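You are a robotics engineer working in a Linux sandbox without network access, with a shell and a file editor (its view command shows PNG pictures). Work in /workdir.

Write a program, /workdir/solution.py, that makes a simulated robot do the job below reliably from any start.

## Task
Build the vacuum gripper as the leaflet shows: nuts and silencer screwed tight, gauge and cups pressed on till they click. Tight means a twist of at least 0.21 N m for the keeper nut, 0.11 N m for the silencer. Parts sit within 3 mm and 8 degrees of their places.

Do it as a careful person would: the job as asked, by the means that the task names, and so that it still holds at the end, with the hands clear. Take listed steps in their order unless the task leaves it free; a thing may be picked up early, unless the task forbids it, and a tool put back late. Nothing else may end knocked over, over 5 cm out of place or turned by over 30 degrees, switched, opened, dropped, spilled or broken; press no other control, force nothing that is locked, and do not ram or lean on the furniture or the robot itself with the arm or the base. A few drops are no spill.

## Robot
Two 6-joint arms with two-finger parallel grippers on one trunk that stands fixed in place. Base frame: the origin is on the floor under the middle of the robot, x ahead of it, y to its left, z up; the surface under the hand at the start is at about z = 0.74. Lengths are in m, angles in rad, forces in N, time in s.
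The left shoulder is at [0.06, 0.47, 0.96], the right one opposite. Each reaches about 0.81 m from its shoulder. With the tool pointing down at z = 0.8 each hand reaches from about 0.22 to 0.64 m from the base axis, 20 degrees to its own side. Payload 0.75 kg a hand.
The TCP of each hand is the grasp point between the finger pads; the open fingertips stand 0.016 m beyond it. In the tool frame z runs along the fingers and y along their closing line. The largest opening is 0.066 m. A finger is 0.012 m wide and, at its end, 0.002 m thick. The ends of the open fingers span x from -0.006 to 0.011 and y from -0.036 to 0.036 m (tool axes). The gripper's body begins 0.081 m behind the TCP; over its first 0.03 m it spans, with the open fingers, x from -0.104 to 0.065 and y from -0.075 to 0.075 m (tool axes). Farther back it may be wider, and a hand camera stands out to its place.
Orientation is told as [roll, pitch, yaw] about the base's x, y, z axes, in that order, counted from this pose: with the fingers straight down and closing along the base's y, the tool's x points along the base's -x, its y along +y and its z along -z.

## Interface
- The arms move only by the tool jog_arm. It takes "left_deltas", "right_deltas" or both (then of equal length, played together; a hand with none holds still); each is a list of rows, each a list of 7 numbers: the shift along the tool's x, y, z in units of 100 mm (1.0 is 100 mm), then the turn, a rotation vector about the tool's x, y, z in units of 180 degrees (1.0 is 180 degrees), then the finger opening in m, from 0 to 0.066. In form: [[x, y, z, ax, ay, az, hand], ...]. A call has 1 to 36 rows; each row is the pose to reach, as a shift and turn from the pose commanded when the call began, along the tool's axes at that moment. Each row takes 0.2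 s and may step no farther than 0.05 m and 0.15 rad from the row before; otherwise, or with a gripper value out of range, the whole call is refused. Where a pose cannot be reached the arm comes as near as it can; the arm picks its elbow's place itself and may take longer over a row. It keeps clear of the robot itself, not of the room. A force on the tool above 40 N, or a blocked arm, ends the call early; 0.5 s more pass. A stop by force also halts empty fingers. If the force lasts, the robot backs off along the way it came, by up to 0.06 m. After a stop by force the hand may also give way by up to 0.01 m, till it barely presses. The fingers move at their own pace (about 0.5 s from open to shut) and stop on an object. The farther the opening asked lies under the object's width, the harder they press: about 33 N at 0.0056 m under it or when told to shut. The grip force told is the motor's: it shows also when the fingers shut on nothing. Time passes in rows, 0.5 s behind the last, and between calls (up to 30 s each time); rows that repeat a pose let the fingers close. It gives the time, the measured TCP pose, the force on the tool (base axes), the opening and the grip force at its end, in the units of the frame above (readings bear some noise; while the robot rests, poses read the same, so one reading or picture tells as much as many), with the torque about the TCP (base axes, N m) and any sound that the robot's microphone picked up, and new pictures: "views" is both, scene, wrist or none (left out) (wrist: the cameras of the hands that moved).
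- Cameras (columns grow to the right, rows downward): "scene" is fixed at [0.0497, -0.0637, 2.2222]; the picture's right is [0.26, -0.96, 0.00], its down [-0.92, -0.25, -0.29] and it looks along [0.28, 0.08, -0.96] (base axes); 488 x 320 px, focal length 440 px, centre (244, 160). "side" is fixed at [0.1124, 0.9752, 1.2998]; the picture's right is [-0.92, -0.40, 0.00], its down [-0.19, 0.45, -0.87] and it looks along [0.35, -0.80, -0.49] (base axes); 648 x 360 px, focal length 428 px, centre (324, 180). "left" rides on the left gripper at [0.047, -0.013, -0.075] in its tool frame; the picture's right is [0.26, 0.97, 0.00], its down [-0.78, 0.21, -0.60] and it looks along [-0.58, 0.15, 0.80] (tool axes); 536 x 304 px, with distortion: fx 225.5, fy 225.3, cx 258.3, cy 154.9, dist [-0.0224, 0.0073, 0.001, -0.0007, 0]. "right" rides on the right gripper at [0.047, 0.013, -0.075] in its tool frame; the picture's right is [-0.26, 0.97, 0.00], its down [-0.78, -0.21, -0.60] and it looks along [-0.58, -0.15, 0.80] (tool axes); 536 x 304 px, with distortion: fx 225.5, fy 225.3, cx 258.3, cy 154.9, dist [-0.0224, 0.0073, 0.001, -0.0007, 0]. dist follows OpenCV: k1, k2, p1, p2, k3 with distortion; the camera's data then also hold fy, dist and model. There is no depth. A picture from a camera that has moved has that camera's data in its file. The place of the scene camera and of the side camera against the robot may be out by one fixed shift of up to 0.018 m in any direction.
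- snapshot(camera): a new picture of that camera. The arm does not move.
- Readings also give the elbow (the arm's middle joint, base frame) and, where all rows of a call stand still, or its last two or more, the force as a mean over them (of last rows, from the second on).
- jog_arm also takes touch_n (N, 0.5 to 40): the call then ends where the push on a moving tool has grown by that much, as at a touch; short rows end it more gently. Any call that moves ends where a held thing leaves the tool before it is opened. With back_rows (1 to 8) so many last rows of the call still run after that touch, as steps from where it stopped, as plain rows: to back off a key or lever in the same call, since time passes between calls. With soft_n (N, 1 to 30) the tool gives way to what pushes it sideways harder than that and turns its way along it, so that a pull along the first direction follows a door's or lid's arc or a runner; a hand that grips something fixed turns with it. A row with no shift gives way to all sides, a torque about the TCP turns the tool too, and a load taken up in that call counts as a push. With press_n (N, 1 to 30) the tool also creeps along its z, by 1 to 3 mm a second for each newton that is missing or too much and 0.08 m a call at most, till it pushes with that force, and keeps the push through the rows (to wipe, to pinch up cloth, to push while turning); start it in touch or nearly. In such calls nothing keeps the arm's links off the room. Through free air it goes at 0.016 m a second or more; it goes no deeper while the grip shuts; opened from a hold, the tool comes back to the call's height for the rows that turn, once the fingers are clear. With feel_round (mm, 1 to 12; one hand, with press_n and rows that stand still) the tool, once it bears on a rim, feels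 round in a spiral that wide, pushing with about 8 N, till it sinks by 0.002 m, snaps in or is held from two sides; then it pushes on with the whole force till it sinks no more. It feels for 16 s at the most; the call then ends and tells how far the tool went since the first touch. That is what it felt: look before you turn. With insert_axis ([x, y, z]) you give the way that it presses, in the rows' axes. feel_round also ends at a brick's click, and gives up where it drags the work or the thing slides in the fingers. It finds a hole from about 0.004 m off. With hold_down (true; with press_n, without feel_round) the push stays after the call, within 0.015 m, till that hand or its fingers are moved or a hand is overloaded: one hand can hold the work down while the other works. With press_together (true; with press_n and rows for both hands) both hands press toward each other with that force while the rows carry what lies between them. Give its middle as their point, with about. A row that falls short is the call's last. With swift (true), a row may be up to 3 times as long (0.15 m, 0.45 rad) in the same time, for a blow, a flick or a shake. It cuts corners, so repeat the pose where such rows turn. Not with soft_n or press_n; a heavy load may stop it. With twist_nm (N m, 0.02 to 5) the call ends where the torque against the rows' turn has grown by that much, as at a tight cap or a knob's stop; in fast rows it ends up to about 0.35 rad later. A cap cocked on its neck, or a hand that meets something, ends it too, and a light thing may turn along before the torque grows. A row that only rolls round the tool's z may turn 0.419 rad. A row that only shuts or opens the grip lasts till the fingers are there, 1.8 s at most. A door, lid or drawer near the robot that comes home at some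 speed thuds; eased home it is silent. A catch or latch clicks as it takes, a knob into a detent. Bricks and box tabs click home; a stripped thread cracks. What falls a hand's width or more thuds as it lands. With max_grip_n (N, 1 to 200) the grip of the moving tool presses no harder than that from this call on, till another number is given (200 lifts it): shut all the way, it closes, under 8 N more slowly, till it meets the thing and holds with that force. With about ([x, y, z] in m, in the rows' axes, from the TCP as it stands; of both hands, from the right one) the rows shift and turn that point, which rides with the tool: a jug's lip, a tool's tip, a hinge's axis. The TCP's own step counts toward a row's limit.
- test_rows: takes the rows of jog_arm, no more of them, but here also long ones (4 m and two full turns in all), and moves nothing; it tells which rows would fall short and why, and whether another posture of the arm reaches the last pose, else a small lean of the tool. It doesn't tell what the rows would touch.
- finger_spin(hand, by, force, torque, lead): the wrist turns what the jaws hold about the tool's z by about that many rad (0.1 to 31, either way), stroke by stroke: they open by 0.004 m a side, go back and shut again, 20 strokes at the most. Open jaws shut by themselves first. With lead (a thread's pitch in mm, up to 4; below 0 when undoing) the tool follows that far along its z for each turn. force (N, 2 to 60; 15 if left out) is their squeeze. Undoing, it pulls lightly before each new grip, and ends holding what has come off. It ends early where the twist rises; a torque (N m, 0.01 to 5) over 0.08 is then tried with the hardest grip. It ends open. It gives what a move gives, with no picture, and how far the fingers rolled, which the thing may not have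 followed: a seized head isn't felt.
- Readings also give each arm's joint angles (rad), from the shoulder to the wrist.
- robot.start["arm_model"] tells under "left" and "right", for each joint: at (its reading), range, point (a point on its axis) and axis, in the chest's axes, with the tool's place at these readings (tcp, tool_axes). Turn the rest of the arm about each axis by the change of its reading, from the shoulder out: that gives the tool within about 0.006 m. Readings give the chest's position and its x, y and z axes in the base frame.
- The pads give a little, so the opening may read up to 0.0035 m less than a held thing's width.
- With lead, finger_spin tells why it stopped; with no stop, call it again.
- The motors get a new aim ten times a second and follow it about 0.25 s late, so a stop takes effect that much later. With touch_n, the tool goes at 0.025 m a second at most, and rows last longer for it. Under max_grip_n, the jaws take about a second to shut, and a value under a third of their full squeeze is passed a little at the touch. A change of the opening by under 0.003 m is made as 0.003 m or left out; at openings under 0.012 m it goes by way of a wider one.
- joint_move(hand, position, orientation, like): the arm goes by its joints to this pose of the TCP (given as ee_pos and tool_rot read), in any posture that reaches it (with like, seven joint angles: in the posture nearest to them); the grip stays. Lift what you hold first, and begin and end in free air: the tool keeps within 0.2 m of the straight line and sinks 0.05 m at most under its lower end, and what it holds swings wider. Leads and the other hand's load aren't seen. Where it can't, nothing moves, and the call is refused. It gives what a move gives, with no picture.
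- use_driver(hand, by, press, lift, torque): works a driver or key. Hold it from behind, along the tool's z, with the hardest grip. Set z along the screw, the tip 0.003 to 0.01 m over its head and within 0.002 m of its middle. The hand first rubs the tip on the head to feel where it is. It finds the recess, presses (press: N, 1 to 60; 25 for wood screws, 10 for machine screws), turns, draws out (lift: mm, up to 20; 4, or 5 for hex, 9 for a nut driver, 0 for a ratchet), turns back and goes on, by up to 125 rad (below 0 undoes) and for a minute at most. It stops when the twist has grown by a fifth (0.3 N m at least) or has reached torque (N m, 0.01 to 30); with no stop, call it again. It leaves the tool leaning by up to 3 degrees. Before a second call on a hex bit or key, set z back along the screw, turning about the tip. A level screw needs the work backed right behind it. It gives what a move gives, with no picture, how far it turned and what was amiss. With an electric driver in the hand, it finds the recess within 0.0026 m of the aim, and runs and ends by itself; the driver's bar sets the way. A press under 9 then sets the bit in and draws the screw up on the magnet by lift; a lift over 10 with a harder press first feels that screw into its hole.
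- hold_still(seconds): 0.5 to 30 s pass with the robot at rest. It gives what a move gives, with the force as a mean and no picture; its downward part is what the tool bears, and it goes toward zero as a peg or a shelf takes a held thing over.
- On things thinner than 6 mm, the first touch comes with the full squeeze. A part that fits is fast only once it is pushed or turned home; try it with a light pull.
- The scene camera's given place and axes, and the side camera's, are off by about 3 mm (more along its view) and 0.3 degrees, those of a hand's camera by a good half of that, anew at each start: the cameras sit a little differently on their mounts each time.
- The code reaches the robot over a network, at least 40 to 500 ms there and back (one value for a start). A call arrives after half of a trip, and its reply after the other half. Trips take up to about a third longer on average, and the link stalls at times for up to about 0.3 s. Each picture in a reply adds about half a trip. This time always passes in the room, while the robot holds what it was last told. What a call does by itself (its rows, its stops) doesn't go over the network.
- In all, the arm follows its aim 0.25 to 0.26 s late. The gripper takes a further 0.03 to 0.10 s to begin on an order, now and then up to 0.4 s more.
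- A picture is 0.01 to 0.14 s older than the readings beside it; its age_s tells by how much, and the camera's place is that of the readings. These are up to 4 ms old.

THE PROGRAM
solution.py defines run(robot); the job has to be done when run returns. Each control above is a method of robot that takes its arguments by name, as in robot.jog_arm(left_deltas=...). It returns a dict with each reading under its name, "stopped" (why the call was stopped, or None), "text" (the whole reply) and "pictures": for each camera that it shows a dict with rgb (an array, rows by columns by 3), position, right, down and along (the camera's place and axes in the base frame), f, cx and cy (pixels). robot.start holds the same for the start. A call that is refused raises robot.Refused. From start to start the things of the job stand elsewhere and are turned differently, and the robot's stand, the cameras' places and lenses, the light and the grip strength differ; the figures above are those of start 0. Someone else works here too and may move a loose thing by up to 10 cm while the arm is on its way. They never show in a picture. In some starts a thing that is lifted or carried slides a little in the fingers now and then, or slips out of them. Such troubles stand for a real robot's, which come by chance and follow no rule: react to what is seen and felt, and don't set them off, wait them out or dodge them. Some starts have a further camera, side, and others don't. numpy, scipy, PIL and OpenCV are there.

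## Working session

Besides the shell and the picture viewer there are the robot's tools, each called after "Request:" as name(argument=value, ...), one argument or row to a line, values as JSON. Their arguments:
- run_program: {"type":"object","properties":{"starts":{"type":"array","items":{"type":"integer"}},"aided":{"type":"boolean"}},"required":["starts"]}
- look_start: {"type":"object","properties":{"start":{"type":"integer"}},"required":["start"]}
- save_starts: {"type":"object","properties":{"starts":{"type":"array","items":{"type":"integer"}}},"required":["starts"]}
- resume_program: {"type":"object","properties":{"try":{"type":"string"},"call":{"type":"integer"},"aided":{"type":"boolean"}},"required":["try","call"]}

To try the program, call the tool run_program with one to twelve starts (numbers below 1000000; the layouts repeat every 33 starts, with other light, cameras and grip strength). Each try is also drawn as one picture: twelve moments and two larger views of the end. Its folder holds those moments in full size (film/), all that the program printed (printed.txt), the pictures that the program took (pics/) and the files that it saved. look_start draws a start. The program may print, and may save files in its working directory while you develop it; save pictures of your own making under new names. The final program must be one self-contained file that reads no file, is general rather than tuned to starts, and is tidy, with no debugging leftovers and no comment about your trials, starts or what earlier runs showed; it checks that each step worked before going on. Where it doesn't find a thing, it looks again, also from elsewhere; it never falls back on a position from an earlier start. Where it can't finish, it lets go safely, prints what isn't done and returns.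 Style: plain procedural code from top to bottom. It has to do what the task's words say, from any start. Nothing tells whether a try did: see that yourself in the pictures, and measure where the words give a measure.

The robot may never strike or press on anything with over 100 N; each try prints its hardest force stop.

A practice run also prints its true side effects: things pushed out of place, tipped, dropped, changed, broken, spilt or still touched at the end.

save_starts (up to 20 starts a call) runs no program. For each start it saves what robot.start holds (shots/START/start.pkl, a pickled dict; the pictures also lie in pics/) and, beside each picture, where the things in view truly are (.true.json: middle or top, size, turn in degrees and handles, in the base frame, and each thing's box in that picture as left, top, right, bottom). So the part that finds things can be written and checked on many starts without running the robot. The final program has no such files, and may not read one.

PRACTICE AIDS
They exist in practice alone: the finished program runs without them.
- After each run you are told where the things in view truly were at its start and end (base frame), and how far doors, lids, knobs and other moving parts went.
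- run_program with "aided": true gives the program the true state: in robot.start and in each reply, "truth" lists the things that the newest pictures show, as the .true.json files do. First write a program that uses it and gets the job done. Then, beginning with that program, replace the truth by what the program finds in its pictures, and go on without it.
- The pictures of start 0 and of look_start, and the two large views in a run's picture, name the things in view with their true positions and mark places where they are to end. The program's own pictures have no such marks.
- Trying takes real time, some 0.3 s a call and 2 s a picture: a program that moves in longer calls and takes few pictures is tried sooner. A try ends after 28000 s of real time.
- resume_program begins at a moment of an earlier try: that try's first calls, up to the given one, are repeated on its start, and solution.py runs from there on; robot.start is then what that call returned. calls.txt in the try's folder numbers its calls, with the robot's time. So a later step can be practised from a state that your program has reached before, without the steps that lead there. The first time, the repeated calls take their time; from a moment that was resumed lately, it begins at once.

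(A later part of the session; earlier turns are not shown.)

```bash
cd /workdir && cat src/e_calibrate.py src/f_plan.py
```

```text
# ------------------------------- the hands' cameras, and the arms' true places

ARM_DOUBT = np.array([0.02, 0.01, 0.015, 0.055, 0.022, 0.02] + [0.0017] * 3 + [0.0035] * 3)
DOUBT = np.concatenate([[0.012, 0.012, 0.001, 0.005], ARM_DOUBT, ARM_DOUBT])


def spread_about(centre, pivot, shift, angle):
    """Six ways in which a body at centre may be off: by shifts, and by turns about pivot."""
    spread = np.diag([shift] * 3 + [angle] * 3).astype(float)
    spread[:3, 3:] = np.cross(np.eye(3) * angle, centre - pivot).T
    return spread


def spread_in(R, shifts, turns):
    """Ways in which a body may be off along and about the axes R."""
    spread = np.zeros((6, 6))
    spread[:3, :3], spread[3:, 3:] = R * shifts, R * turns
    return spread[:, np.concatenate([shifts, turns]) > 0]


def square_root(covariance):
    values, vectors = np.linalg.eigh(covariance)
    return vectors * np.sqrt(np.maximum(values, 1e-14))


def look(arm):
    """A picture of the hand's camera with the fingers masked, and the camera's true pose."""
    view = take_picture(arm["name"])
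    for side in (-1, 1):
        for points in (BLADE, KNUCKLE):
            mask_hull(view, apply(inverse(arm["mount"]), (points + [0, arm["opening"] / 2, 0]) * [1, side, 1]), 3)
    view.update(T=hand_pose(arm) @ arm["mount"], q=arm["q"].copy(), arm=arm)
    return view


def expectation(arm, q, body):
    """A body's pose in the hand's camera, and how it moves with the arm's twelve errors."""
    tool, axes, points = chain(arm, q + arm["offsets"])
    camera = tool @ arm["mount"]
    back, centre = camera[:3, :3].T, body[:3, 3]
    shifts = np.vstack([np.cross(axes, centre - points), tool[:3, :3].T, np.cross(tool[:3, :3].T, centre - camera[:3, 3])])
    turns = np.vstack([axes, np.zeros((3, 3)), tool[:3, :3].T])
    J = np.zeros((6, len(DOUBT)))
    J[:, arm["slot"]] = -np.vstack([back @ shifts.T, back @ turns.T])
    return inverse(camera) @ body, J, back


def plate_expectation(arm, q):
    T, J, back = expectation(arm, q, world["plate"])
    J[:3, :3], J[3:, 3] = back, back[:, 2]
    return T, J, spread_about(T[:3, 3], np.zeros(3), 0.0004, 0.0016)


def calibrate():
    """Solves for the plate's place, the joints' offsets and the cameras' mounts from all sightings of the plate."""
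    for _ in range(3):
        H, g = np.diag(DOUBT ** -2.0), -world["errors"] / DOUBT ** 2
        for arm, q, found in world["sightings"]:
            T, J, noise = plate_expectation(arm, q)
            miss = np.concatenate([found["T"][:3, 3] - T[:3, 3], turn_vector(found["T"][:3, :3] @ T[:3, :3].T)])
            W = found["information"] @ np.linalg.inv(np.eye(6) + noise @ noise.T @ found["information"])
            if found.setdefault("rounds", 0) > 1:
                W = W / (1 + miss @ W @ miss / 20)
            found["rounds"] += 1
            H, g = H + J.T @ W @ J, g + J.T @ W @ miss
        world["errors"] = errors = world["errors"] + np.linalg.solve(H, g)
        world["plate"] = shifted(world["plate guess"] @ pose(np.zeros(3), about_z(errors[3])), errors[:3])
        for arm in world["arms"]:
            own = errors[arm["slot"]]
            arm["offsets"], arm["mount"] = own[:6], nudged(arm["given mount"], own[6:], arm["given mount"][:3, 3])
    world["doubt"] = np.linalg.inv(H)


def move_plate(T):
    """Takes note that the plate, with all on it, now stands at T."""
    say("PLATE MOVED", change(world["plate"], T))  # dev
    back = inverse(world["plate"])
    for _, _, found in world["sightings"]:
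        found["T"] = found["T"] @ back @ T
    for part in world["parts"]:
        if part["T"] is not None and floor_under(part["T"][:3, 3]) > TABLE:
            part["T"] = T @ back @ part["T"]
    world["plate guess"], world["plate"] = T @ back @ world["plate guess"], T


def sight_plate(view, others=(), tries=2):
    """Fits the plate with what is built on it to a hand's picture, and learns from it; None where it is not seen."""
    arm = view["arm"]
    T, J, noise = plate_expectation(arm, view["q"])
    spread = square_root(2 * J @ world["doubt"] @ J.T + 2 * noise @ noise.T)
    found = fit(view, world["built"], T, spread, others, tries)
    seen = found and found["match"] > 0.5 and found["count"] > 20 and found["surprise"] < 25
    if not seen and arm.get("learnt"):
        say("  plate", fs(found))  # dev
        pushed = spread_in(view["T"][:3, :3].T, [0.004, 0.004, 0], [0, 0, 0.025])
        wide = fit(view, world["built"], T, square_root(spread @ spread.T + pushed @ pushed.T), others, 4)
        seen = wide and wide["match"] > max(0.55, found["match"] + 0.12 if found else 0) and wide["count"] > 40
        if seen:
            found, moved = wide, view["T"] @ wide["T"]
            move_plate(pose([*moved[:2, 3], world["plate"][2, 3]], about_z(yaw_of(moved))))
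    if not seen:
        return None
    world["sightings"].append((arm, view["q"], found))
    calibrate()
    view["T"] = world["plate"] @ inverse(found["T"])
    return found
# ------------------------------------------------------ keeping the hand clear

GRIP = np.array([0.0025, 0.0, 0.007])
TRAVEL = 0.92
PARK = np.array([-1.2, -0.45, 2.0, 0.0, 1.59, 0.0])
LEANS = np.radians(np.arange(0, 46, 5))


def box_skin(x0, x1, y0, y1, z0, z1):
    """Points about 11 mm apart on a box's sides and front, given in mm."""
    axes = [np.linspace(a, b, int(abs(b - a) / 11) + 2) for a, b in ((x0, x1), (y0, y1), (z0, z1))]
    x, y, z = (grid.ravel() for grid in np.meshgrid(*axes))
    return np.column_stack([x, y, z])[(x == x0) | (x == x1) | (y == y0) | (y == y1) | (z == z1)] / 1000


def finger_skin():
    rings = []
    for z in range(16, -76, -9):
        low, high = np.interp(-z, [-16, 40, 75], [-3, -18, -25]), np.interp(-z, [-16, 40, 60], [8, 24, 34])
        rings.append(box_skin(low, high, 0, np.interp(-z, [-16, 40, 60], [3, 20, 32]), z, z + 1e-3))
    skin = np.vstack(rings)
    return np.unique(skin.round(4), axis=0)


FINGER = finger_skin()
BODY = np.vstack([box_skin(-30, 30, -75, 75, -111, -81), box_skin(-104, -30, -26, 26, -125, -81),
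                  box_skin(30, 59, -28, 28, -81, -69), box_skin(30, 65, -28, 28, -105, -81), box_skin(-35, 35, -40, 40, -170, -111)])


def hand_skin(opening):
    finger = FINGER + [0, opening / 2, 0]
    return np.vstack([finger, finger * [1, -1, 1], BODY])


def block(T, half_x, half_y, radius, top):
    """An upright box with rounded corners: its middle, the way it is turned, its half sizes and its top."""
    return [T[0, 3], T[1, 3], *unit(T[:2, 0]), half_x, half_y, radius, top]


def part_blocks(part):
    T, kind, doubt = part["T"], part["kind"], 0.0 if part["built"] else 0.001 if part["seen"] else 0.003
    if upright(T):
        return [block(T, 0, half, radius + doubt, T[2, 3] + top) for half, radius, top in kind["steps"]]
    middle, (half, radius, _) = apply(T, UP * kind["height"] / 2), kind["steps"][0]
    return [block(pose(middle), 0, 0, math.hypot(half + radius, kind["height"] / 2) + doubt, middle[2] + radius)]


def fixed_blocks():
    """The table, the plate and the furniture."""
    plate = world["plate"]
    rows = [block(plate, 2, 2, 0, TABLE - 0.002), block(plate, 0.062, 0.145, 0, plate[2, 3]), block(plate, 0.081, 0.167, 0, TABLE + 0.032),
            block(plate @ at_mm(0, -118), 0, 0, 0.0125, plate[2, 3] + 0.0055), block(plate @ at_mm(0, 118), 0, 0, 0.008, plate[2, 3] + 0.013)]
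    return rows + [block(plate @ at_mm(x, y), 0, 0, 0.005, plate[2, 3] + 0.021) for x, y in STUDS] + world["furniture"]


def blocks(skip=None):
    """All that the hand has to keep clear of, but for the part skip."""
    return np.array(fixed_blocks() + [row for part in world["parts"] if part is not skip and part["T"] is not None for row in part_blocks(part)])


def gaps(points, rows):
    """Each point's distance from each block."""
    x, y, c, s, half_x, half_y, radius, top = rows.T
    dx, dy = points[:, :1] - x, points[:, 1:2] - y
    u, v = abs(c * dx + s * dy) - half_x, abs(c * dy - s * dx) - half_y
    side = np.hypot(np.maximum(u, 0), np.maximum(v, 0)) + np.minimum(np.maximum(u, v), 0) - radius
    over = points[:, 2:] - top
    return np.hypot(np.maximum(side, 0), np.maximum(over, 0)) + np.minimum(np.maximum(side, over), 0)


def clearance(T, skin, rows):
    """The least distance of the points skin, carried by T, from the blocks; fingertips may come close to what is under them."""
    points = apply(T, skin)
    rows = rows[gaps(T[None, :3, 3], rows)[0] < 0.24]
    low = points[:, 2] < rows[:, 7].max(initial=0) + 0.05
    if not low.any():
        return 0.05
    leave = 0.008 * np.outer(skin[low, 2] > -0.012, rows[:, 7] < T[2, 3] - 0.008)
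    return min(0.05, (gaps(points[low], rows) + leave).min())


def strain(q):
    """How awkward a posture is; infinite where it is out of bounds."""
    if q is None or not (0.48 < q[2] < 2.8 and 0.3 < q[4] < 2.1 and abs(q[3]) < 1.4 and abs(q[5]) < 2.7 and q[1] < 1.195):
        return math.inf
    return 2 * max(0.0, 1.0 - q[2]) + 12 * max(0.0, 0.62 - q[2], q[1] - 1.13) + 0.4 * q[3] ** 2 + 0.05 * q[5] ** 2 + max(0.0, 0.6 - q[4])


def bearing(arm, point):
    return math.atan2(point[1] - arm["shoulder"][1], point[0] - arm["shoulder"][0])


def tip_drop(lean):
    """How far the fingertips reach below the point of grip, with a little to spare."""
    return 0.009 * math.cos(lean) + 0.0075 * abs(math.sin(lean)) + 0.001


def grip_at(point, lean):
    R = hand_axes(math.pi / 2, lean)
    return inverse(pose(point - R @ GRIP, R))


def grips_of(kind):
    """The ways in which the hand can hold an upright part, as (cost, the part's pose in the tool's frame)."""
    return [(lean ** 2 - 25 * along, grip_at([0, along, max(kind["hold"], tip_drop(lean))], lean))
            for along in ((0.0,) if kind["round"] else (0.0, -0.02, -0.038)) for lean in LEANS]


def top_grips(kind):
    """Grips by the very top of a part, which will do to fetch it from where the hand cannot come lower."""
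    return [(1.0 + lean ** 2, grip_at([0, 0, min(kind["height"], 0.04) + 0.004], lean)) for lean in LEANS if kind["round"]]


def side_grips(kind):
    """The ways in which the hand can hold a part that lies, or that it is to lay down or turn over."""
    if not kind["round"]:
        return grips_of(kind)
    grips, hold = [], min(kind["hold"], kind["height"] - 0.005)
    for lean in np.radians([35, 40, 45, 50, 55, 70, 90, 110, 125, 130, 135, 140, 145]):
        over = max(0.0, tip_drop(lean - math.pi / 2) - kind["width"] / 2)
        grips += [(0.0, grip_at([0, -side * over, hold], side * lean)) for side in (1, -1)]
    return grips


def alike(arm, kind, T):
    """The frames that give the same part as T does, with their x level."""
    if not kind["round"]:
        return [T, T @ pose(np.zeros(3), about_z(math.pi))]
    if abs(T[2, 2]) > 0.95:
        stand = np.eye(3) if T[2, 2] > 0 else DOWN
        return [pose(T[:3, 3], about_z(bearing(arm, T[:3, 3]) + a) @ stand) for a in np.radians(np.arange(-270, 90, 10))]
    x = unit(np.cross(UP, T[:3, 2]))
    frames = [pose(T[:3, 3], np.column_stack([s * x, np.cross(T[:3, 2], s * x), T[:3, 2]])) for s in (1, -1)]
    return frames + [frame @ pose(kind["height"] * UP, DOWN) for frame in frames if kind["even"]]


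def stance_cost(arm, T, skin, rows, rise):
    """The cost of bringing the hand down by rise to T."""
    cost = max(strain(solve(arm, T)), strain(solve(arm, shifted(T, rise * UP))))
    gap = clearance(T, skin, rows) if cost < math.inf else 0
    return cost + (0.008 / gap) ** 2 if gap > 0.002 else math.inf


def stances(arm, kind, T, grips, margin, rows, wanted=None, rise=0.05):
    """For each grip that can hold a part at T, by its number, the least cost and the part's frame that goes with it."""
    skin, frames, best = hand_skin(min(OPEN, kind["width"] + margin)), alike(arm, kind, T), {}
    if np.linalg.norm(T[:2, 3] - arm["shoulder"][:2]) > 0.8:
        return best
    for number in range(len(grips)) if wanted is None else wanted:
        tools = [frame @ inverse(grips[number][1]) for frame in frames]
        for least, k in sorted((strain(solve(arm, tool)), k) for k, tool in enumerate(tools) if tool[2, 2] < -0.5):
            if least + 0.1 < best.get(number, (math.inf,))[0]:
                cost = stance_cost(arm, tools[k], skin, rows, rise)
                if cost < best.get(number, (math.inf,))[0]:
                    best[number] = cost, frames[k]
    return best


def best_carry(arm, grips, gets, puts):
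    """The cheapest way to take a part by one of gets and set it down by one of puts."""
    carries = [{"cost": grips[n][0] + gets[n][0] + puts[n][0], "arm": arm, "grip": grips[n][1], "from": gets[n][1], "to": puts[n][1]}
               for n in gets if n in puts]
    return min(carries, key=lambda carry: carry["cost"], default={"cost": math.inf})


def cheapest(plans):
    return min((plan for plan in plans if plan["cost"] < math.inf), key=lambda plan: plan["cost"], default=None)


def free_spots(part, arms, count):
    """Places on the table, well apart, where the part can stand free and these arms reach it."""
    x, y = np.meshgrid(np.arange(0.22, 0.68, 0.02), np.arange(-0.5, 0.51, 0.02))
    points = np.column_stack([x.ravel(), y.ravel(), np.full(x.size, TABLE + 0.003)])
    half, radius, _ = part["kind"]["steps"].max(0)
    rows, spots = blocks(part)[1:], []
    far = np.max([np.linalg.norm(points[:, :2] - arm["shoulder"][:2], axis=1) for arm in arms], 0)
    for yaw in np.radians([0, 25, -25, 50, -50, 90] if half else [0]):
        way = half * about_z(yaw)[:, 1]
        room = np.min([np.minimum(gaps(points + s * way, rows).min(1), inset(points + s * way) + 0.005)
                       for s in np.linspace(-1, 1, 7 if half else 1)], 0) - radius
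        cost = 0.04 / np.maximum(room, 1e-4) + 25 * np.maximum(0, far - 0.57) + 2 * abs(far - 0.45)
        spots += [(cost[k], pose(points[k] - 0.003 * UP, about_z(yaw))) for k in np.flatnonzero((room > 0.012) & (far < 0.75))]
    chosen = []
    for _, T in sorted(spots, key=lambda spot: spot[0]):
        if len(chosen) < count and all(np.linalg.norm(T[:3, 3] - S[:3, 3]) > 0.045 or abs(T[1, 0] - S[1, 0]) > 0.1 for S in chosen):
            chosen.append(T)
    return chosen


def arc_of(arm, kind, seat, grip, rows):
    """The widest turn that the hand can give a part on its seat with this grip, and the part's frame where it begins."""
    skin, frames = hand_skin(kind["width"] + 0.016), alike(arm, kind, seat)[::-1]
    best, run = (0.0, None), 0
    for k, frame in enumerate(frames):
        tool = frame @ inverse(grip)
        q = solve(arm, tool)
        free = strain(q) < math.inf and q[2] > 0.66 and q[4] > 0.45 and solve(arm, shifted(tool, 0.05 * UP)) is not None
        run = run + 1 if free and clearance(tool, skin, rows) > 0.005 else 0
        if run > 2 and (run - 1) * math.radians(10) > best[0]:
            best = (run - 1) * math.radians(10), frames[k + 1 - run]
    return min(best[0], 3.8), best[1]


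def seat_stances(arm, kind, seat, grips, rows):
    """As stances, for a part that is brought to its seat; one with a thread needs room to turn."""
    if kind["joint"] != "thread":
        return stances(arm, kind, seat, grips, 0.008, rows, rise=kind["entry"] + 0.025)
    arcs = [arc_of(arm, kind, seat, grip, rows) for _, grip in grips]
    return {number: (1.0 / arc, frame) for number, (arc, frame) in enumerate(arcs) if arc}


def least_cost(grips, options):
    return min((cost + grips[n][0] for n, (cost, _) in options.items()), default=math.inf)


def plan_part(loose, seat):
    """Of these upright parts, the one that is best brought to seat, and its first carry: to the seat, or to a place on the way."""
    kind, arms = loose[0]["kind"], world["arms"]
    grips, plans = grips_of(kind) + top_grips(kind), []
    puts = [seat_stances(arm, kind, seat, grips_of(kind), blocks(loose[0] if len(loose) == 1 else None)) for arm in arms]
    gets = [[stances(arm, kind, part["T"], grips, 0.02, blocks(part)) for arm in arms] for part in loose]
    for part, own in zip(loose, gets):
        plans += [dict(best_carry(arm, grips, get, put), part=part, final=True) for arm, get, put in zip(arms, own, puts)]
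    if min(plan["cost"] for plan in plans) > 3.0:
        pairs = [(least_cost(grips, get) + least_cost(grips, put), k, i, j)
                 for k, own in enumerate(gets) for i, get in enumerate(own) for j, put in enumerate(puts)]
        for cost, k, i, j in sorted(pairs)[:2]:
            part, rows = loose[k], blocks(loose[k])
            for spot in free_spots(part, [arms[i], arms[j]], 8 if kind["round"] else 24) if cost < math.inf else ():
                second = best_carry(arms[j], grips, stances(arms[j], kind, spot, grips, 0.02, rows, puts[j]), puts[j])
                if second["cost"] < math.inf:
                    first = best_carry(arms[i], grips, gets[k][i], stances(arms[i], kind, spot, grips, 0.012, rows, gets[k][i]))
                    plans.append(dict(first, cost=first["cost"] + second["cost"] + 1.0, part=part, final=False))
    return cheapest(plans)


def reach_cost(kind, T, rows):
    """The cost of the easiest way to take an upright part."""
    grips = grips_of(kind) + top_grips(kind)
    return min(least_cost(grips, stances(arm, kind, T, grips, 0.02, rows)) for arm in world["arms"])


def plan_aside(part, later):
    """A carry that takes an upright part to a free place, where it is within easy reach also past the blocks later."""
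    kind, rows = part["kind"], blocks(part)
    grips, plans = grips_of(kind) + top_grips(kind), []
    for arm in world["arms"]:
        gets = stances(arm, kind, part["T"], grips, 0.02, rows)
        for spot in free_spots(part, [arm], 6) if gets else ():
            carry = best_carry(arm, grips, gets, stances(arm, kind, spot, grips, 0.012, rows, gets))
            if np.linalg.norm((spot - part["T"])[:2, 3]) > 0.05 and carry["cost"] < math.inf:
                plans.append(dict(carry, cost=carry["cost"] + reach_cost(kind, spot, np.vstack([rows, later])), part=part, final=False))
    return cheapest(plans)


def plan_ahead():
    """A carry that fetches a part from behind the plate, where what is to be built would bar the way to it."""
    later, fixed = [], fixed_blocks()
    for name, places in STEPS:
        kind = KINDS[name]
        later += [row for x, y in places for row in part_blocks({"kind": kind, "T": world["plate"] @ at_mm(x, y, kind["seat"]), "built": True})]
        for part in loose_parts(kind):
            if part["T"] is not None and upright(part["T"]) and floor_under(middle_of(part)) == TABLE:
                cost = reach_cost(kind, part["T"], np.array(fixed + later))
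                carry = plan_aside(part, later) if cost > 3.5 and cost > reach_cost(kind, part["T"], np.array(fixed)) + 1 else None
                if carry:
                    return carry
    return None


def plan_righting(part):
    """A carry that stands a fallen part up, or else lays it down so that the next carry can."""
    kind, rows = part["kind"], blocks(part)
    grips, plans = side_grips(kind), []
    lying = [rest for rest in kind["rests"] if abs(rest[2, 2]) < 0.1]
    lying = [rest for rest in lying if rest[2, 2] < lying[0][2, 2] + 1e-6 and rest[2, 2] > lying[0][2, 2] - 1e-6]
    for arm in world["arms"]:
        gets = stances(arm, kind, part["T"], grips, 0.016, rows)
        for spot in free_spots(part, [arm], 4) if gets else ():
            puts = stances(arm, kind, spot, grips, 0.012, rows)
            plans.append(best_carry(arm, grips, gets, puts))
            for T in [shifted(rest, spot[:3, 3]) for rest in lying] if plans[-1]["cost"] > 5 else ():
                between = stances(arm, kind, T, grips, 0.016, rows)
                first, second = best_carry(arm, grips, gets, between), best_carry(arm, grips, between, puts)
                plans.append(dict(first, cost=first["cost"] + second["cost"] + 2.0))
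    return cheapest([dict(plan, part=part, final=False) for plan in plans])


def raised(arm, T, height, back=0.0):
    """Joint angles for T lifted to height, drawn toward the shoulder by back, or by more where reach asks for it."""
    inward = unit((arm["shoulder"] - T[:3, 3]) * [1, 1, 0])
    for draw in np.arange(back, back + 0.1, 0.005):
        q = solve(arm, shifted(T, draw * inward + UP * max(0.0, height - T[2, 3])))
        if q is not None and q[2] > 0.46:
            return q
    return solve(arm, T)


def travel(arm, goal):
    """Up from where the hand is, across clear of everything, and down to the joint angles goal."""
    if goal is None:
        raise Trouble("a place is out of reach")
    here, there, rows = hand_pose(arm), forward(arm, goal), blocks(arm["held"])
    skin = hand_skin(max(arm["grip"], arm["opening"]))[::2]
    if arm["held"]:
        skin = np.vstack([skin, apply(arm["in hand"], arm["held"]["kind"]["corners"][::2]), apply(arm["in hand"], arm["held"]["kind"]["paint"][::4, :3])])
    wanted = min([0.025] + [clearance(forward(arm, raised(arm, T, TRAVEL)), skin, rows) - 0.002 for T in (here, there)])
    routes = []
    for height, back in ((TRAVEL - 0.05, 0), (TRAVEL, 0), (TRAVEL, 0.05), (TRAVEL + 0.04, 0.05), (TRAVEL + 0.04, 0.12), (TRAVEL + 0.09, 0.2)):
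        level = min(height, TRAVEL)
        corners = [raised(arm, here, level), raised(arm, here, height, back), raised(arm, there, height, back), raised(arm, there, level)]
        way = np.vstack([np.linspace(a, b, int(abs(a - b).max() / 0.05) + 2) for a, b in zip(corners, corners[1:])])
        routes.append((min(clearance(forward(arm, q), skin, rows) for q in way) - 0.008 * (height < TRAVEL), level, corners))
        if routes[-1][0] > wanted:
            break
    _, level, corners = max(routes, key=lambda route: route[0])
    rising = [raised(arm, here, z) for z in np.arange(here[2, 3] + 0.025, level, 0.025)]
    sinking = [raised(arm, there, z) for z in np.arange(there[2, 3] + 0.025, level, 0.025)]
    return move(arm, rising + corners + sinking[::-1] + [goal])


def parked(arm):
    return abs(arm["q"] + arm["offsets"] - PARK).max() < 0.2


def make_way(arm=None):
    """Parks all arms but this one."""
    for other in world["arms"]:
        if other is not arm and not parked(other):
            travel(other, PARK)
```

```bash
cd /workdir && cat src/g_survey.py src/h_handle.py
```

```text
# ------------------------------------------------------------ finding the parts

def find_table(view):
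    """Notes the outline of the table's top."""
    grid = level_grid([0.5, 0.0], 0.9)
    blue = cv2.morphologyEx(np.uint8(from_above(view, SHADE["table"], grid) > 0.6), cv2.MORPH_OPEN, np.ones((5, 5)))
    _, labels, stats, _ = cv2.connectedComponentsWithStats(cv2.dilate(blue, np.ones((7, 7))))
    top = grid[(labels == 1 + np.argmax(stats[1:, cv2.CC_STAT_AREA])) & (blue > 0)]
    world["table"] = cv2.approxPolyDP(cv2.convexHull(np.float32(top[:, :2])), 0.004, True)[:, 0].astype(float)


def find_plate(view):
    """The plate's pose as the scene camera has it, or None. Its ends are told apart by the brass: a nipple at one, a ring at the other."""
    back, fits = inverse(view["T"]), []
    spread = spread_in(back[:3, :3], [0.005, 0.005, 0.008], [0, 0, 0.05])
    circle = 0.0115 * np.array([about_z(a)[:, 0] for a in np.arange(12) * math.pi / 6])
    for _, T in seek(view, MANIFOLD, [0.45, 0.0], 0.5, 3)[:2]:
        for half_turn in (0, math.pi):
            found = fit(view, world["built"], back @ pose([*T[:2, 3], PLATE_TOP], T[:3, :3] @ about_z(half_turn)), spread, (), 4)
            if found and found["match"] > 0.3:
                T = view["T"] @ found["T"]
                ends = [sample(view["rgb"], pixels(view, apply(found["T"], size * circle + [0, y, 0.006]))).mean(0) @ [1, 0, -1]
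                        for y in (0.118, -0.118) for size in (0.25, 1)]
                right_way = T[:3, 0] @ world["plate"][:3, 0] if "plate" in world else np.dot(ends, [1, -1, -1, 1])
                fits.append((found["count"] * (1 + 0.3 * np.sign(right_way)), T))
    return max(fits, key=lambda f: f[0])[1] if fits else None


def find_furniture(view):
    """Notes the robot's stand, the leaflet, which leans back from its front edge, and the rail."""
    world["furniture"], world["covers"] = [block(pose(np.zeros(3)), 0.17, 0.6, 0, 0.83)], []
    grid = level_grid([0.5, 0.0], 0.8) + 0.012 * UP
    things = np.uint8((from_above(view, SHADE["any"], grid) > 0.6) & (inset(grid) > 0.01))
    things = cv2.morphologyEx(cv2.medianBlur(things, 5), cv2.MORPH_OPEN, np.ones((31, 21)))
    count, labels, stats, _ = cv2.connectedComponentsWithStats(things)
    if count > 1:
        sheet = grid[labels == 1 + np.argmax(stats[1:, cv2.CC_STAT_AREA])]
        edge = np.array([sheet[sheet[:, 1] == y][0] for y in np.unique(sheet[:, 1])])
        lines = [(about_z(a), x) for a in np.arange(-0.7, 0.7, 0.01) for x in (edge @ about_z(a))[::5, 0]]
        R, x = max(lines, key=lambda line: np.exp(-((edge @ line[0][:, 0] - line[1]) / 0.004) ** 2).sum())
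        along = (edge @ R)[abs(edge @ R[:, 0] - x) < 0.008, 1]
        front, half = pose(R @ [x, (along.min() + along.max()) / 2, TABLE], R), np.ptp(along) / 2 + 0.002
        world["furniture"] += [block(front @ at_mm(96 + 13 * k, 0), 0.1, half + 0.006, 0, TABLE + 0.0225 * (k + 1)) for k in range(14)]
        world["covers"].append((apply(front, [(x, y, z) for y in (-half, half) for x, z in ((-0.002, 0), (0.155, 0.27))]), SHADE))
    cover_furniture(view)
    for score, T in seek(view, RAIL, [0.45, 0.0], 0.75, 3)[:1]:
        if score > 0.3:
            world["furniture"].append(block(T, 0.023, 0.103, 0, TABLE + 0.022))
            world["covers"].append((apply(T, RAIL["corners"] * [1.15, 1.03, 1]), ["grey", "white"]))


def loose_parts(kind):
    held = [arm["held"] for arm in world["arms"]]
    return [part for part in world["parts"] if part["kind"] is kind and not part["built"] and all(part is not other for other in held)]


def middle_of(part):
    return apply(part["T"], part["kind"]["height"] / 2 * UP)


def give_up_place(part):
    """Takes note that a part is not where it was thought to be."""
    say("GONE", part["kind"]["name"], mm(middle_of(part), 0))  # dev
    world["empty"].append((part["kind"], middle_of(part)))
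    part.update(hint=middle_of(part), T=None, seen=False)


def cover_furniture(view):
    for points, materials in world["covers"]:
        cover(view, points, materials)
    for y in (118, -118):
        cover(view, apply(world["plate"] @ at_mm(0, y), box_corners(13, 13, 0, 10)), ["bronze", "orange"])


def survey_scene(view):
    """Finds the loose parts in the scene camera's picture, but keeps what a hand's camera saw where the picture bears it out."""
    cover(view, apply(shifted(world["plate"], (TABLE - PLATE_TOP) * UP), MANIFOLD["corners"]), ["grey", "white", "black", "any"])
    find_furniture(view)
    cover_furniture(view)
    for part in world["parts"]:
        if part["T"] is not None and not part["built"] and not (part["seen"] and colour_fit(view, part["kind"], part["T"], 0.005)[0] > 0.2):
            part.update(hint=middle_of(part), T=None, seen=False)
    for part in world["parts"]:
        if part["T"] is not None:
            cover(view, apply(part["T"], part["kind"]["corners"]))
    for kind in KINDS.values():
        lost = [part for part in loose_parts(kind) if part["T"] is None]
        for _, T in seek(view, kind, [0.45, 0.0], 0.75, len(lost) + 4) if lost else ():
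            score, T = colour_fit(view, kind, T)
            tried = any(other is kind and np.linalg.norm(T[:2, 3] - point[:2]) < 0.025 for other, point in world["empty"])
            if lost and score > 0.25 and not tried and (kind["name"] in world["handled"] or floor_under(T[:3, 3]) == TABLE):
                if not kind["round"]:
                    spread = spread_in(view["T"][:3, :3].T, [0.004, 0.004, 0], [0, 0, 0.08])
                    found = fit(view, kind["model"], inverse(view["T"]) @ T, spread)
                    T = view["T"] @ found["T"] if found else T
                say("scene", kind["name"], "%.2f" % score, mm(T[:3, 3], 0), "%.1f" % T[2, 2])  # dev
                lost.sort(key=lambda part: -np.linalg.norm(part.get("hint", UP)[:2] - T[:2, 3]))
                lost[-1]["score"] = score  # dev
                lost.pop().update(T=T, seen=False)
                cover(view, apply(T, kind["corners"]))


def loose_bodies(view, skip=None):
    """The loose parts near the camera, which may hide things from it."""
    near = [part for part in world["parts"] if part["T"] is not None and not part["built"] and part is not skip
            and np.linalg.norm((part["T"] - view["T"])[:3, 3]) < 0.25]
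    return [(shape, inverse(view["T"]) @ part["T"] @ local) for part in near for shape, local in part["kind"]["model"]]


def sight_part(view, part, guesses, doubt):
    """Fits a loose part to a hand's picture near each guess of its pose; gives the best fit, with its pose under 'place', or None."""
    kind, back, fits = part["kind"], inverse(view["T"]), []
    for T in guesses:
        on_plate = floor_under(T[:3, 3]) > TABLE
        yaw = 0 if kind["round"] and abs(T[2, 2]) > 0.95 else (40 if kind["round"] else 10) * doubt
        spread = spread_in(back[:3, :3], [doubt, doubt, 0.004 if on_plate else 0.0015], [0.015 if on_plate else 0.004] * 2 + [yaw])
        fixed = [(shape, back @ world["plate"] @ local) for shape, local in world["built"]]
        found = fit(view, kind["model"], back @ T, spread, fixed + loose_bodies(view, part), 4)
        if found:
            place = view["T"] @ found["T"]
            fits.append(dict(found, place=place, colour=colour_fit(view, kind, place)[0]))
    found = max(fits, key=lambda f: f["match"] + 0.5 * f["colour"] - 0.005 * f["surprise"], default=None)
    say("  part", kind["name"], fs(found), found and "c%.2f" % found["colour"], found and "up%.2f" % found["place"][2, 2])  # dev
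    show(view, [(kind["model"], found["T"])] if found else [], "part")  # dev
    return found if found and found["match"] > 0.4 and found["count"] > 12 and found["match"] + 0.5 * found["colour"] > 0.55 else None


def recognise(view, part, centre, radius):
    """Looks for a part around centre in a hand's picture, however it lies, and notes its pose; gives whether it was found."""
    kind = part["kind"]
    others = [other for other in world["parts"] if other is not part and other["T"] is not None]
    clash = lambda T, other: np.linalg.norm((apply(T, kind["height"] / 2 * UP) - middle_of(other))[:2]) < 0.3 * (kind["width"] + other["kind"]["width"]) + 0.003
    cover_furniture(view)
    guesses = [T for score, T in seek(view, kind, centre, radius, 5) if score > 0.12][:20]
    for x, y in dict(STEPS)[kind["name"]]:
        seat = world["plate"] @ at_mm(x, y, kind["seat"])
        if np.linalg.norm(seat[:2, 3] - centre[:2]) < radius:
            guesses = [shifted(seat, height * UP) for height in np.arange(0, kind["entry"] + 0.002, 0.009)] + guesses
    guesses = [T for T in guesses if not any(clash(T, other) for other in others if other["kind"] is kind or other["seen"] > other["built"])]
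    found = sight_part(view, part, guesses[:12], 0.003)
    if found:
        part.update(T=found["place"], seen=True)
        for other in others:
            if not other["built"] and not other["seen"] and clash(part["T"], other):
                other["T"] = None
    return bool(found)


def look_at(point, distance, twist):
    """A picture of point from a hand's camera, from the side that twist asks for; None where no arm gets there."""
    skin, rows, options = hand_skin(OPEN), blocks(), []
    for arm in world["arms"]:
        for heading in np.linspace(-1.2, 1.2, 7):
            for lean in (-0.3, -0.1, 0.1, 0.3, 0.5):
                R = hand_axes(bearing(arm, point) + heading, lean)
                T = pose(point - R @ apply(arm["mount"], distance * UP), R)
                if strain(solve(arm, T)) < math.inf and clearance(T, skin, rows) > 0.015:
                    options.append((strain(solve(arm, T)) + abs(heading - twist) + 2 * (lean + 0.2) ** 2 + 0.5 * parked(arm), arm, T))
    if not options:
        return None
    _, arm, T = min(options, key=lambda option: option[0])
    make_way(arm)
    arm["grip"] = OPEN
    travel(arm, solve(arm, T))
    view = look(arm)
    if floor_under(point) > TABLE:
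        sight_plate(view, loose_bodies(view))
    return view


def inspect(part):
    """Looks closely at where a part is thought to be, from several sides if need be."""
    point = middle_of(part)
    for distance, twist in ((0.17, 0.0), (0.2, 1.2), (0.2, -1.2)):
        view = look_at(point, distance, twist)
        if view and recognise(view, part, point, 0.04):
            return
    give_up_place(part)


def sweep(kind):
    """Looks for the lost parts of a kind with the hands' cameras: where they last were, and then all over the table."""
    places = [np.array([x, y, TABLE]) for y in np.arange(-0.45, 0.6, 0.18) for x in (0.3, 0.47, 0.64)]
    lost = [part for part in loose_parts(kind) if part["T"] is None]
    stops = [(np.array([*part["hint"][:2], floor_under(part["hint"])]), twist) for part in lost if "hint" in part for twist in (0.0, 1.0, -1.0)]
    near = stops[0][0] if stops else world["plate"][:3, 3]
    stops += [(place, 0.0) for place in sorted(places, key=lambda place: np.linalg.norm(place - near)) if inset(place) > 0]
    for point, twist in stops:
        view = look_at(point, 0.24, twist) if lost else None
        while view and lost and recognise(view, lost[-1], point, 0.14):
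            lost.pop()


def survey(kind):
    """Looks over the table with the arms out of the way, and makes sure of the parts of this kind."""
    make_way()
    view = take_picture("scene")
    view["T"] = shifted(view["T"], world["shift"])
    plate = find_plate(view)
    if plate is not None and (np.linalg.norm((plate - world["plate"])[:2, 3]) > 0.006 or apart(plate, world["plate"])[1] > 0.04):
        move_plate(pose([*plate[:2, 3], world["plate"][2, 3]], plate[:3, :3]))
    survey_scene(view)
    sweep(kind)
# --------------------------------------------------------- taking and placing

def sight_held(view):
    """Fits the held part to the picture, first as it was gripped and then as if it had slid, and notes how it lies."""
    arm = view["arm"]
    back, kind = inverse(arm["mount"]), arm["held"]["kind"]
    T, fits = back @ arm["in hand"], []
    for shift, angle, tries in ((0.0007, 0.005, 0), (0.0025, 0.06, 3), (0.005, 0.15, 4)):
        if len(fits) < 2 or max(f["match"] if f else 0 for f in fits) < 0.45:
            spread = spread_in(back[:3, :3], [shift, 0.0008, shift], [0.004, angle, 0.004])
            spread[:3] += np.cross(spread[3:].T, T[:3, 3] - apply(back, GRIP)).T
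            fits.append(fit(view, kind["model"], T, spread, (), tries))
    found = max(zip(fits, (0, 0.12, 0.15)), key=lambda f: f[0]["match"] - f[1] if f[0] else 0)[0]
    say("  held", *["%s |" % fs(f) for f in fits], "SLID" * (found is not fits[0]), found and change(arm["in hand"], arm["mount"] @ found["T"]))  # dev
    if found and found["match"] > 0.42:
        arm["in hand"] = arm["mount"] @ found["T"]
        return found
    return None


def held_pose(arm):
    return hand_pose(arm) @ arm["in hand"]


def steer(arm, T, tip, slack):
    """Brings the tool's point tip to its place under T, and turns the tool only where it is off by more than slack."""
    here = hand_pose(arm)
    if apart(here, T)[1] > slack and solve(arm, T) is not None:
        return move(arm, [solve(arm, T)], 0.06)
    return slide(arm, apply(T, tip) - apply(here, tip), tip, rest=1)


def approach(arm, part, frame, grip):
    """Brings the open hand round a part, by sight."""
    kind, back = part["kind"], inverse(grip)
    make_way(arm)
    part["T"], arm["grip"] = frame, min(OPEN, kind["width"] + 0.02)
    travel(arm, raised(arm, frame @ back, (frame @ back)[2, 3] + 0.045))
    rise, doubt = 0.045, 0.005
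    for _ in range(7):
        view = look(arm)
        found = sight_part(view, part, [part["T"]], doubt)
        if found:
            part.update(T=found["place"], seen=True)
        elif rise:
            recognise(view, part, part["T"][:3, 3], 0.03) or give_up_place(part)
            raise Trouble("the %s is not as it was seen" % kind["name"])
        if apart(part["T"], frame)[0] > 0.012:
            raise Trouble("the %s has moved" % kind["name"])
        goal, doubt = part["T"] @ back, 0.001
        miss, askew = apply(goal, GRIP) - apply(hand_pose(arm), GRIP), apart(hand_pose(arm), goal)[1]
        say("approach", kind["name"], "miss", mm(miss), "turn", mm(askew, 0), "off", mm((part["T"] - frame)[:3, 3]))  # dev
        if np.linalg.norm(miss) < 0.0013:
            break
        if rise < 0.04 or askew < 0.05:
            rise = 0.018 if rise > 0.04 else 0.0
        steer(arm, shifted(goal, rise * UP), GRIP, 0.05 if rise > 0.04 else 1)


def close_on(arm, part):
    """Shuts the fingers, which square the part between them."""
    kind = part["kind"]
    set_grip(arm, 0)
    if arm["opening"] > kind["width"] + 0.001:
        set_grip(arm, 0, 3)
    say("closed", mm(arm["opening"]))  # dev
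    if not -0.004 < arm["opening"] - kind["width"] < 0.002:
        part["seen"] = False
        raise Trouble("the fingers did not close on the %s" % kind["name"])
    lies = inverse(hand_pose(arm)) @ part["T"]
    x, z = np.array([0, np.sign(lies[1, 0]), 0]), unit(lies[:3, 2] * [1, 0, 1])
    R, pinch = np.column_stack([x, np.cross(z, x), z]), apply(inverse(lies), GRIP) * [0, 1, 1]
    arm["in hand"] = pose(GRIP - R @ pinch, R)
    arm["held"], arm["hold"], part["T"] = part, arm["opening"], None
    world["handled"].add(kind["name"])


def take(carry):
    """Grips a loose part as planned and lifts it."""
    arm, part = carry["arm"], carry["part"]
    approach(arm, part, carry["from"], carry["grip"])
    close_on(arm, part)
    slide(arm, 0.03 * UP, GRIP, 0.06)
    sight_held(look(arm))


def let_go(arm, T, margin):
    """Opens the hand on the part at T and rises from it."""
    part, arm["held"] = arm["held"], None
    part.update(T=T, seen=False)
    set_grip(arm, arm["opening"] + margin + 0.001)
    anchor(arm)
    slide(arm, 0.03 * UP, GRIP, 0.06)


def set_down(arm, frame):
    """Puts the held part on the table, as frame has it."""
    part = arm["held"]
    corners = part["kind"]["corners"]
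    above = frame @ inverse(arm["in hand"])
    travel(arm, raised(arm, above, above[2, 3] + 0.02))
    sight_held(look(arm))
    if apart(held_pose(arm), frame)[1] > 0.06:
        steer(arm, shifted(frame, 0.02 * UP) @ inverse(arm["in hand"]), GRIP, 0)
    for clear, speed, free in ((0.004, 0.03, True), (-0.003, 0.015, False)):
        lowest = min(apply(held_pose(arm), corners)[:, 2].min(), apply(hand_pose(arm), hand_skin(arm["opening"]))[:, 2].min() + 0.002)
        slide(arm, free * (frame - held_pose(arm))[:3, 3] * [1, 1, 0] + (TABLE + clear - lowest) * UP, GRIP, speed, rest=1, free=free)
    say("set down", mm(held_pose(arm)[:3, 3]), mm(held_pose(arm)[:3, 2], 0), *forces(arm))  # dev
    T = shifted(frame, (held_pose(arm) - frame)[:3, 3] * [1, 1, 0])
    let_go(arm, T, 0.012)
    view = look(arm)
    found = sight_part(view, part, [T], 0.003)
    if found:
        part.update(T=found["place"], seen=True)
    elif not recognise(view, part, T[:3, 3], 0.08):
        give_up_place(part)


def put_away(arm):
    """Sets the held part down at the best free place, as near to upright as the hand can turn it."""
    part, grips = arm["held"], [(0.0, arm["in hand"])]
    kind, rows = part["kind"], blocks()
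    for rests in (kind["rests"][:1], kind["rests"][1:]):
        spots = [spot @ rest for spot in free_spots(part, [arm], 8) for rest in rests]
        puts = [put for spot in spots for put in stances(arm, kind, spot, grips, 0.012, rows).values()]
        if puts:
            return set_down(arm, min(puts, key=lambda put: put[0] + 3 * np.linalg.norm((put[1] - hand_pose(arm))[:2, 3]))[1])
    T = held_pose(arm)
    spot = min(free_spots(part, [arm], 8), key=lambda spot: np.linalg.norm((spot - T)[:2, 3]))
    R = about_z(bearing(arm, spot[:3, 3]) - bearing(arm, T[:3, 3])) @ T[:3, :3]
    return set_down(arm, pose(spot[:3, 3] - UP * (kind["corners"] @ R[2]).min(), R))


def recover():
    """Frees the hands after a trouble."""
    for arm in world["arms"]:
        part, arm["held"] = arm["held"], None
        if part and set_grip(arm, 0, 3) and arm["opening"] > 0.004:
            arm["held"], arm["hold"] = part, arm["opening"]
            put_away(arm)
        elif part:
            part.update(T=None, seen=False, hint=held_pose(arm)[:3, 3])
            say("DROPPED", mm(part["hint"]))  # dev
        elif arm["grip"] == 0:
            set_grip(arm, arm["opening"] + 0.014)
        if not parked(arm) and hand_pose(arm)[2, 3] < TRAVEL:
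            slide(arm, 0.03 * UP, GRIP, 0.06, free=False)
            anchor(arm)
```

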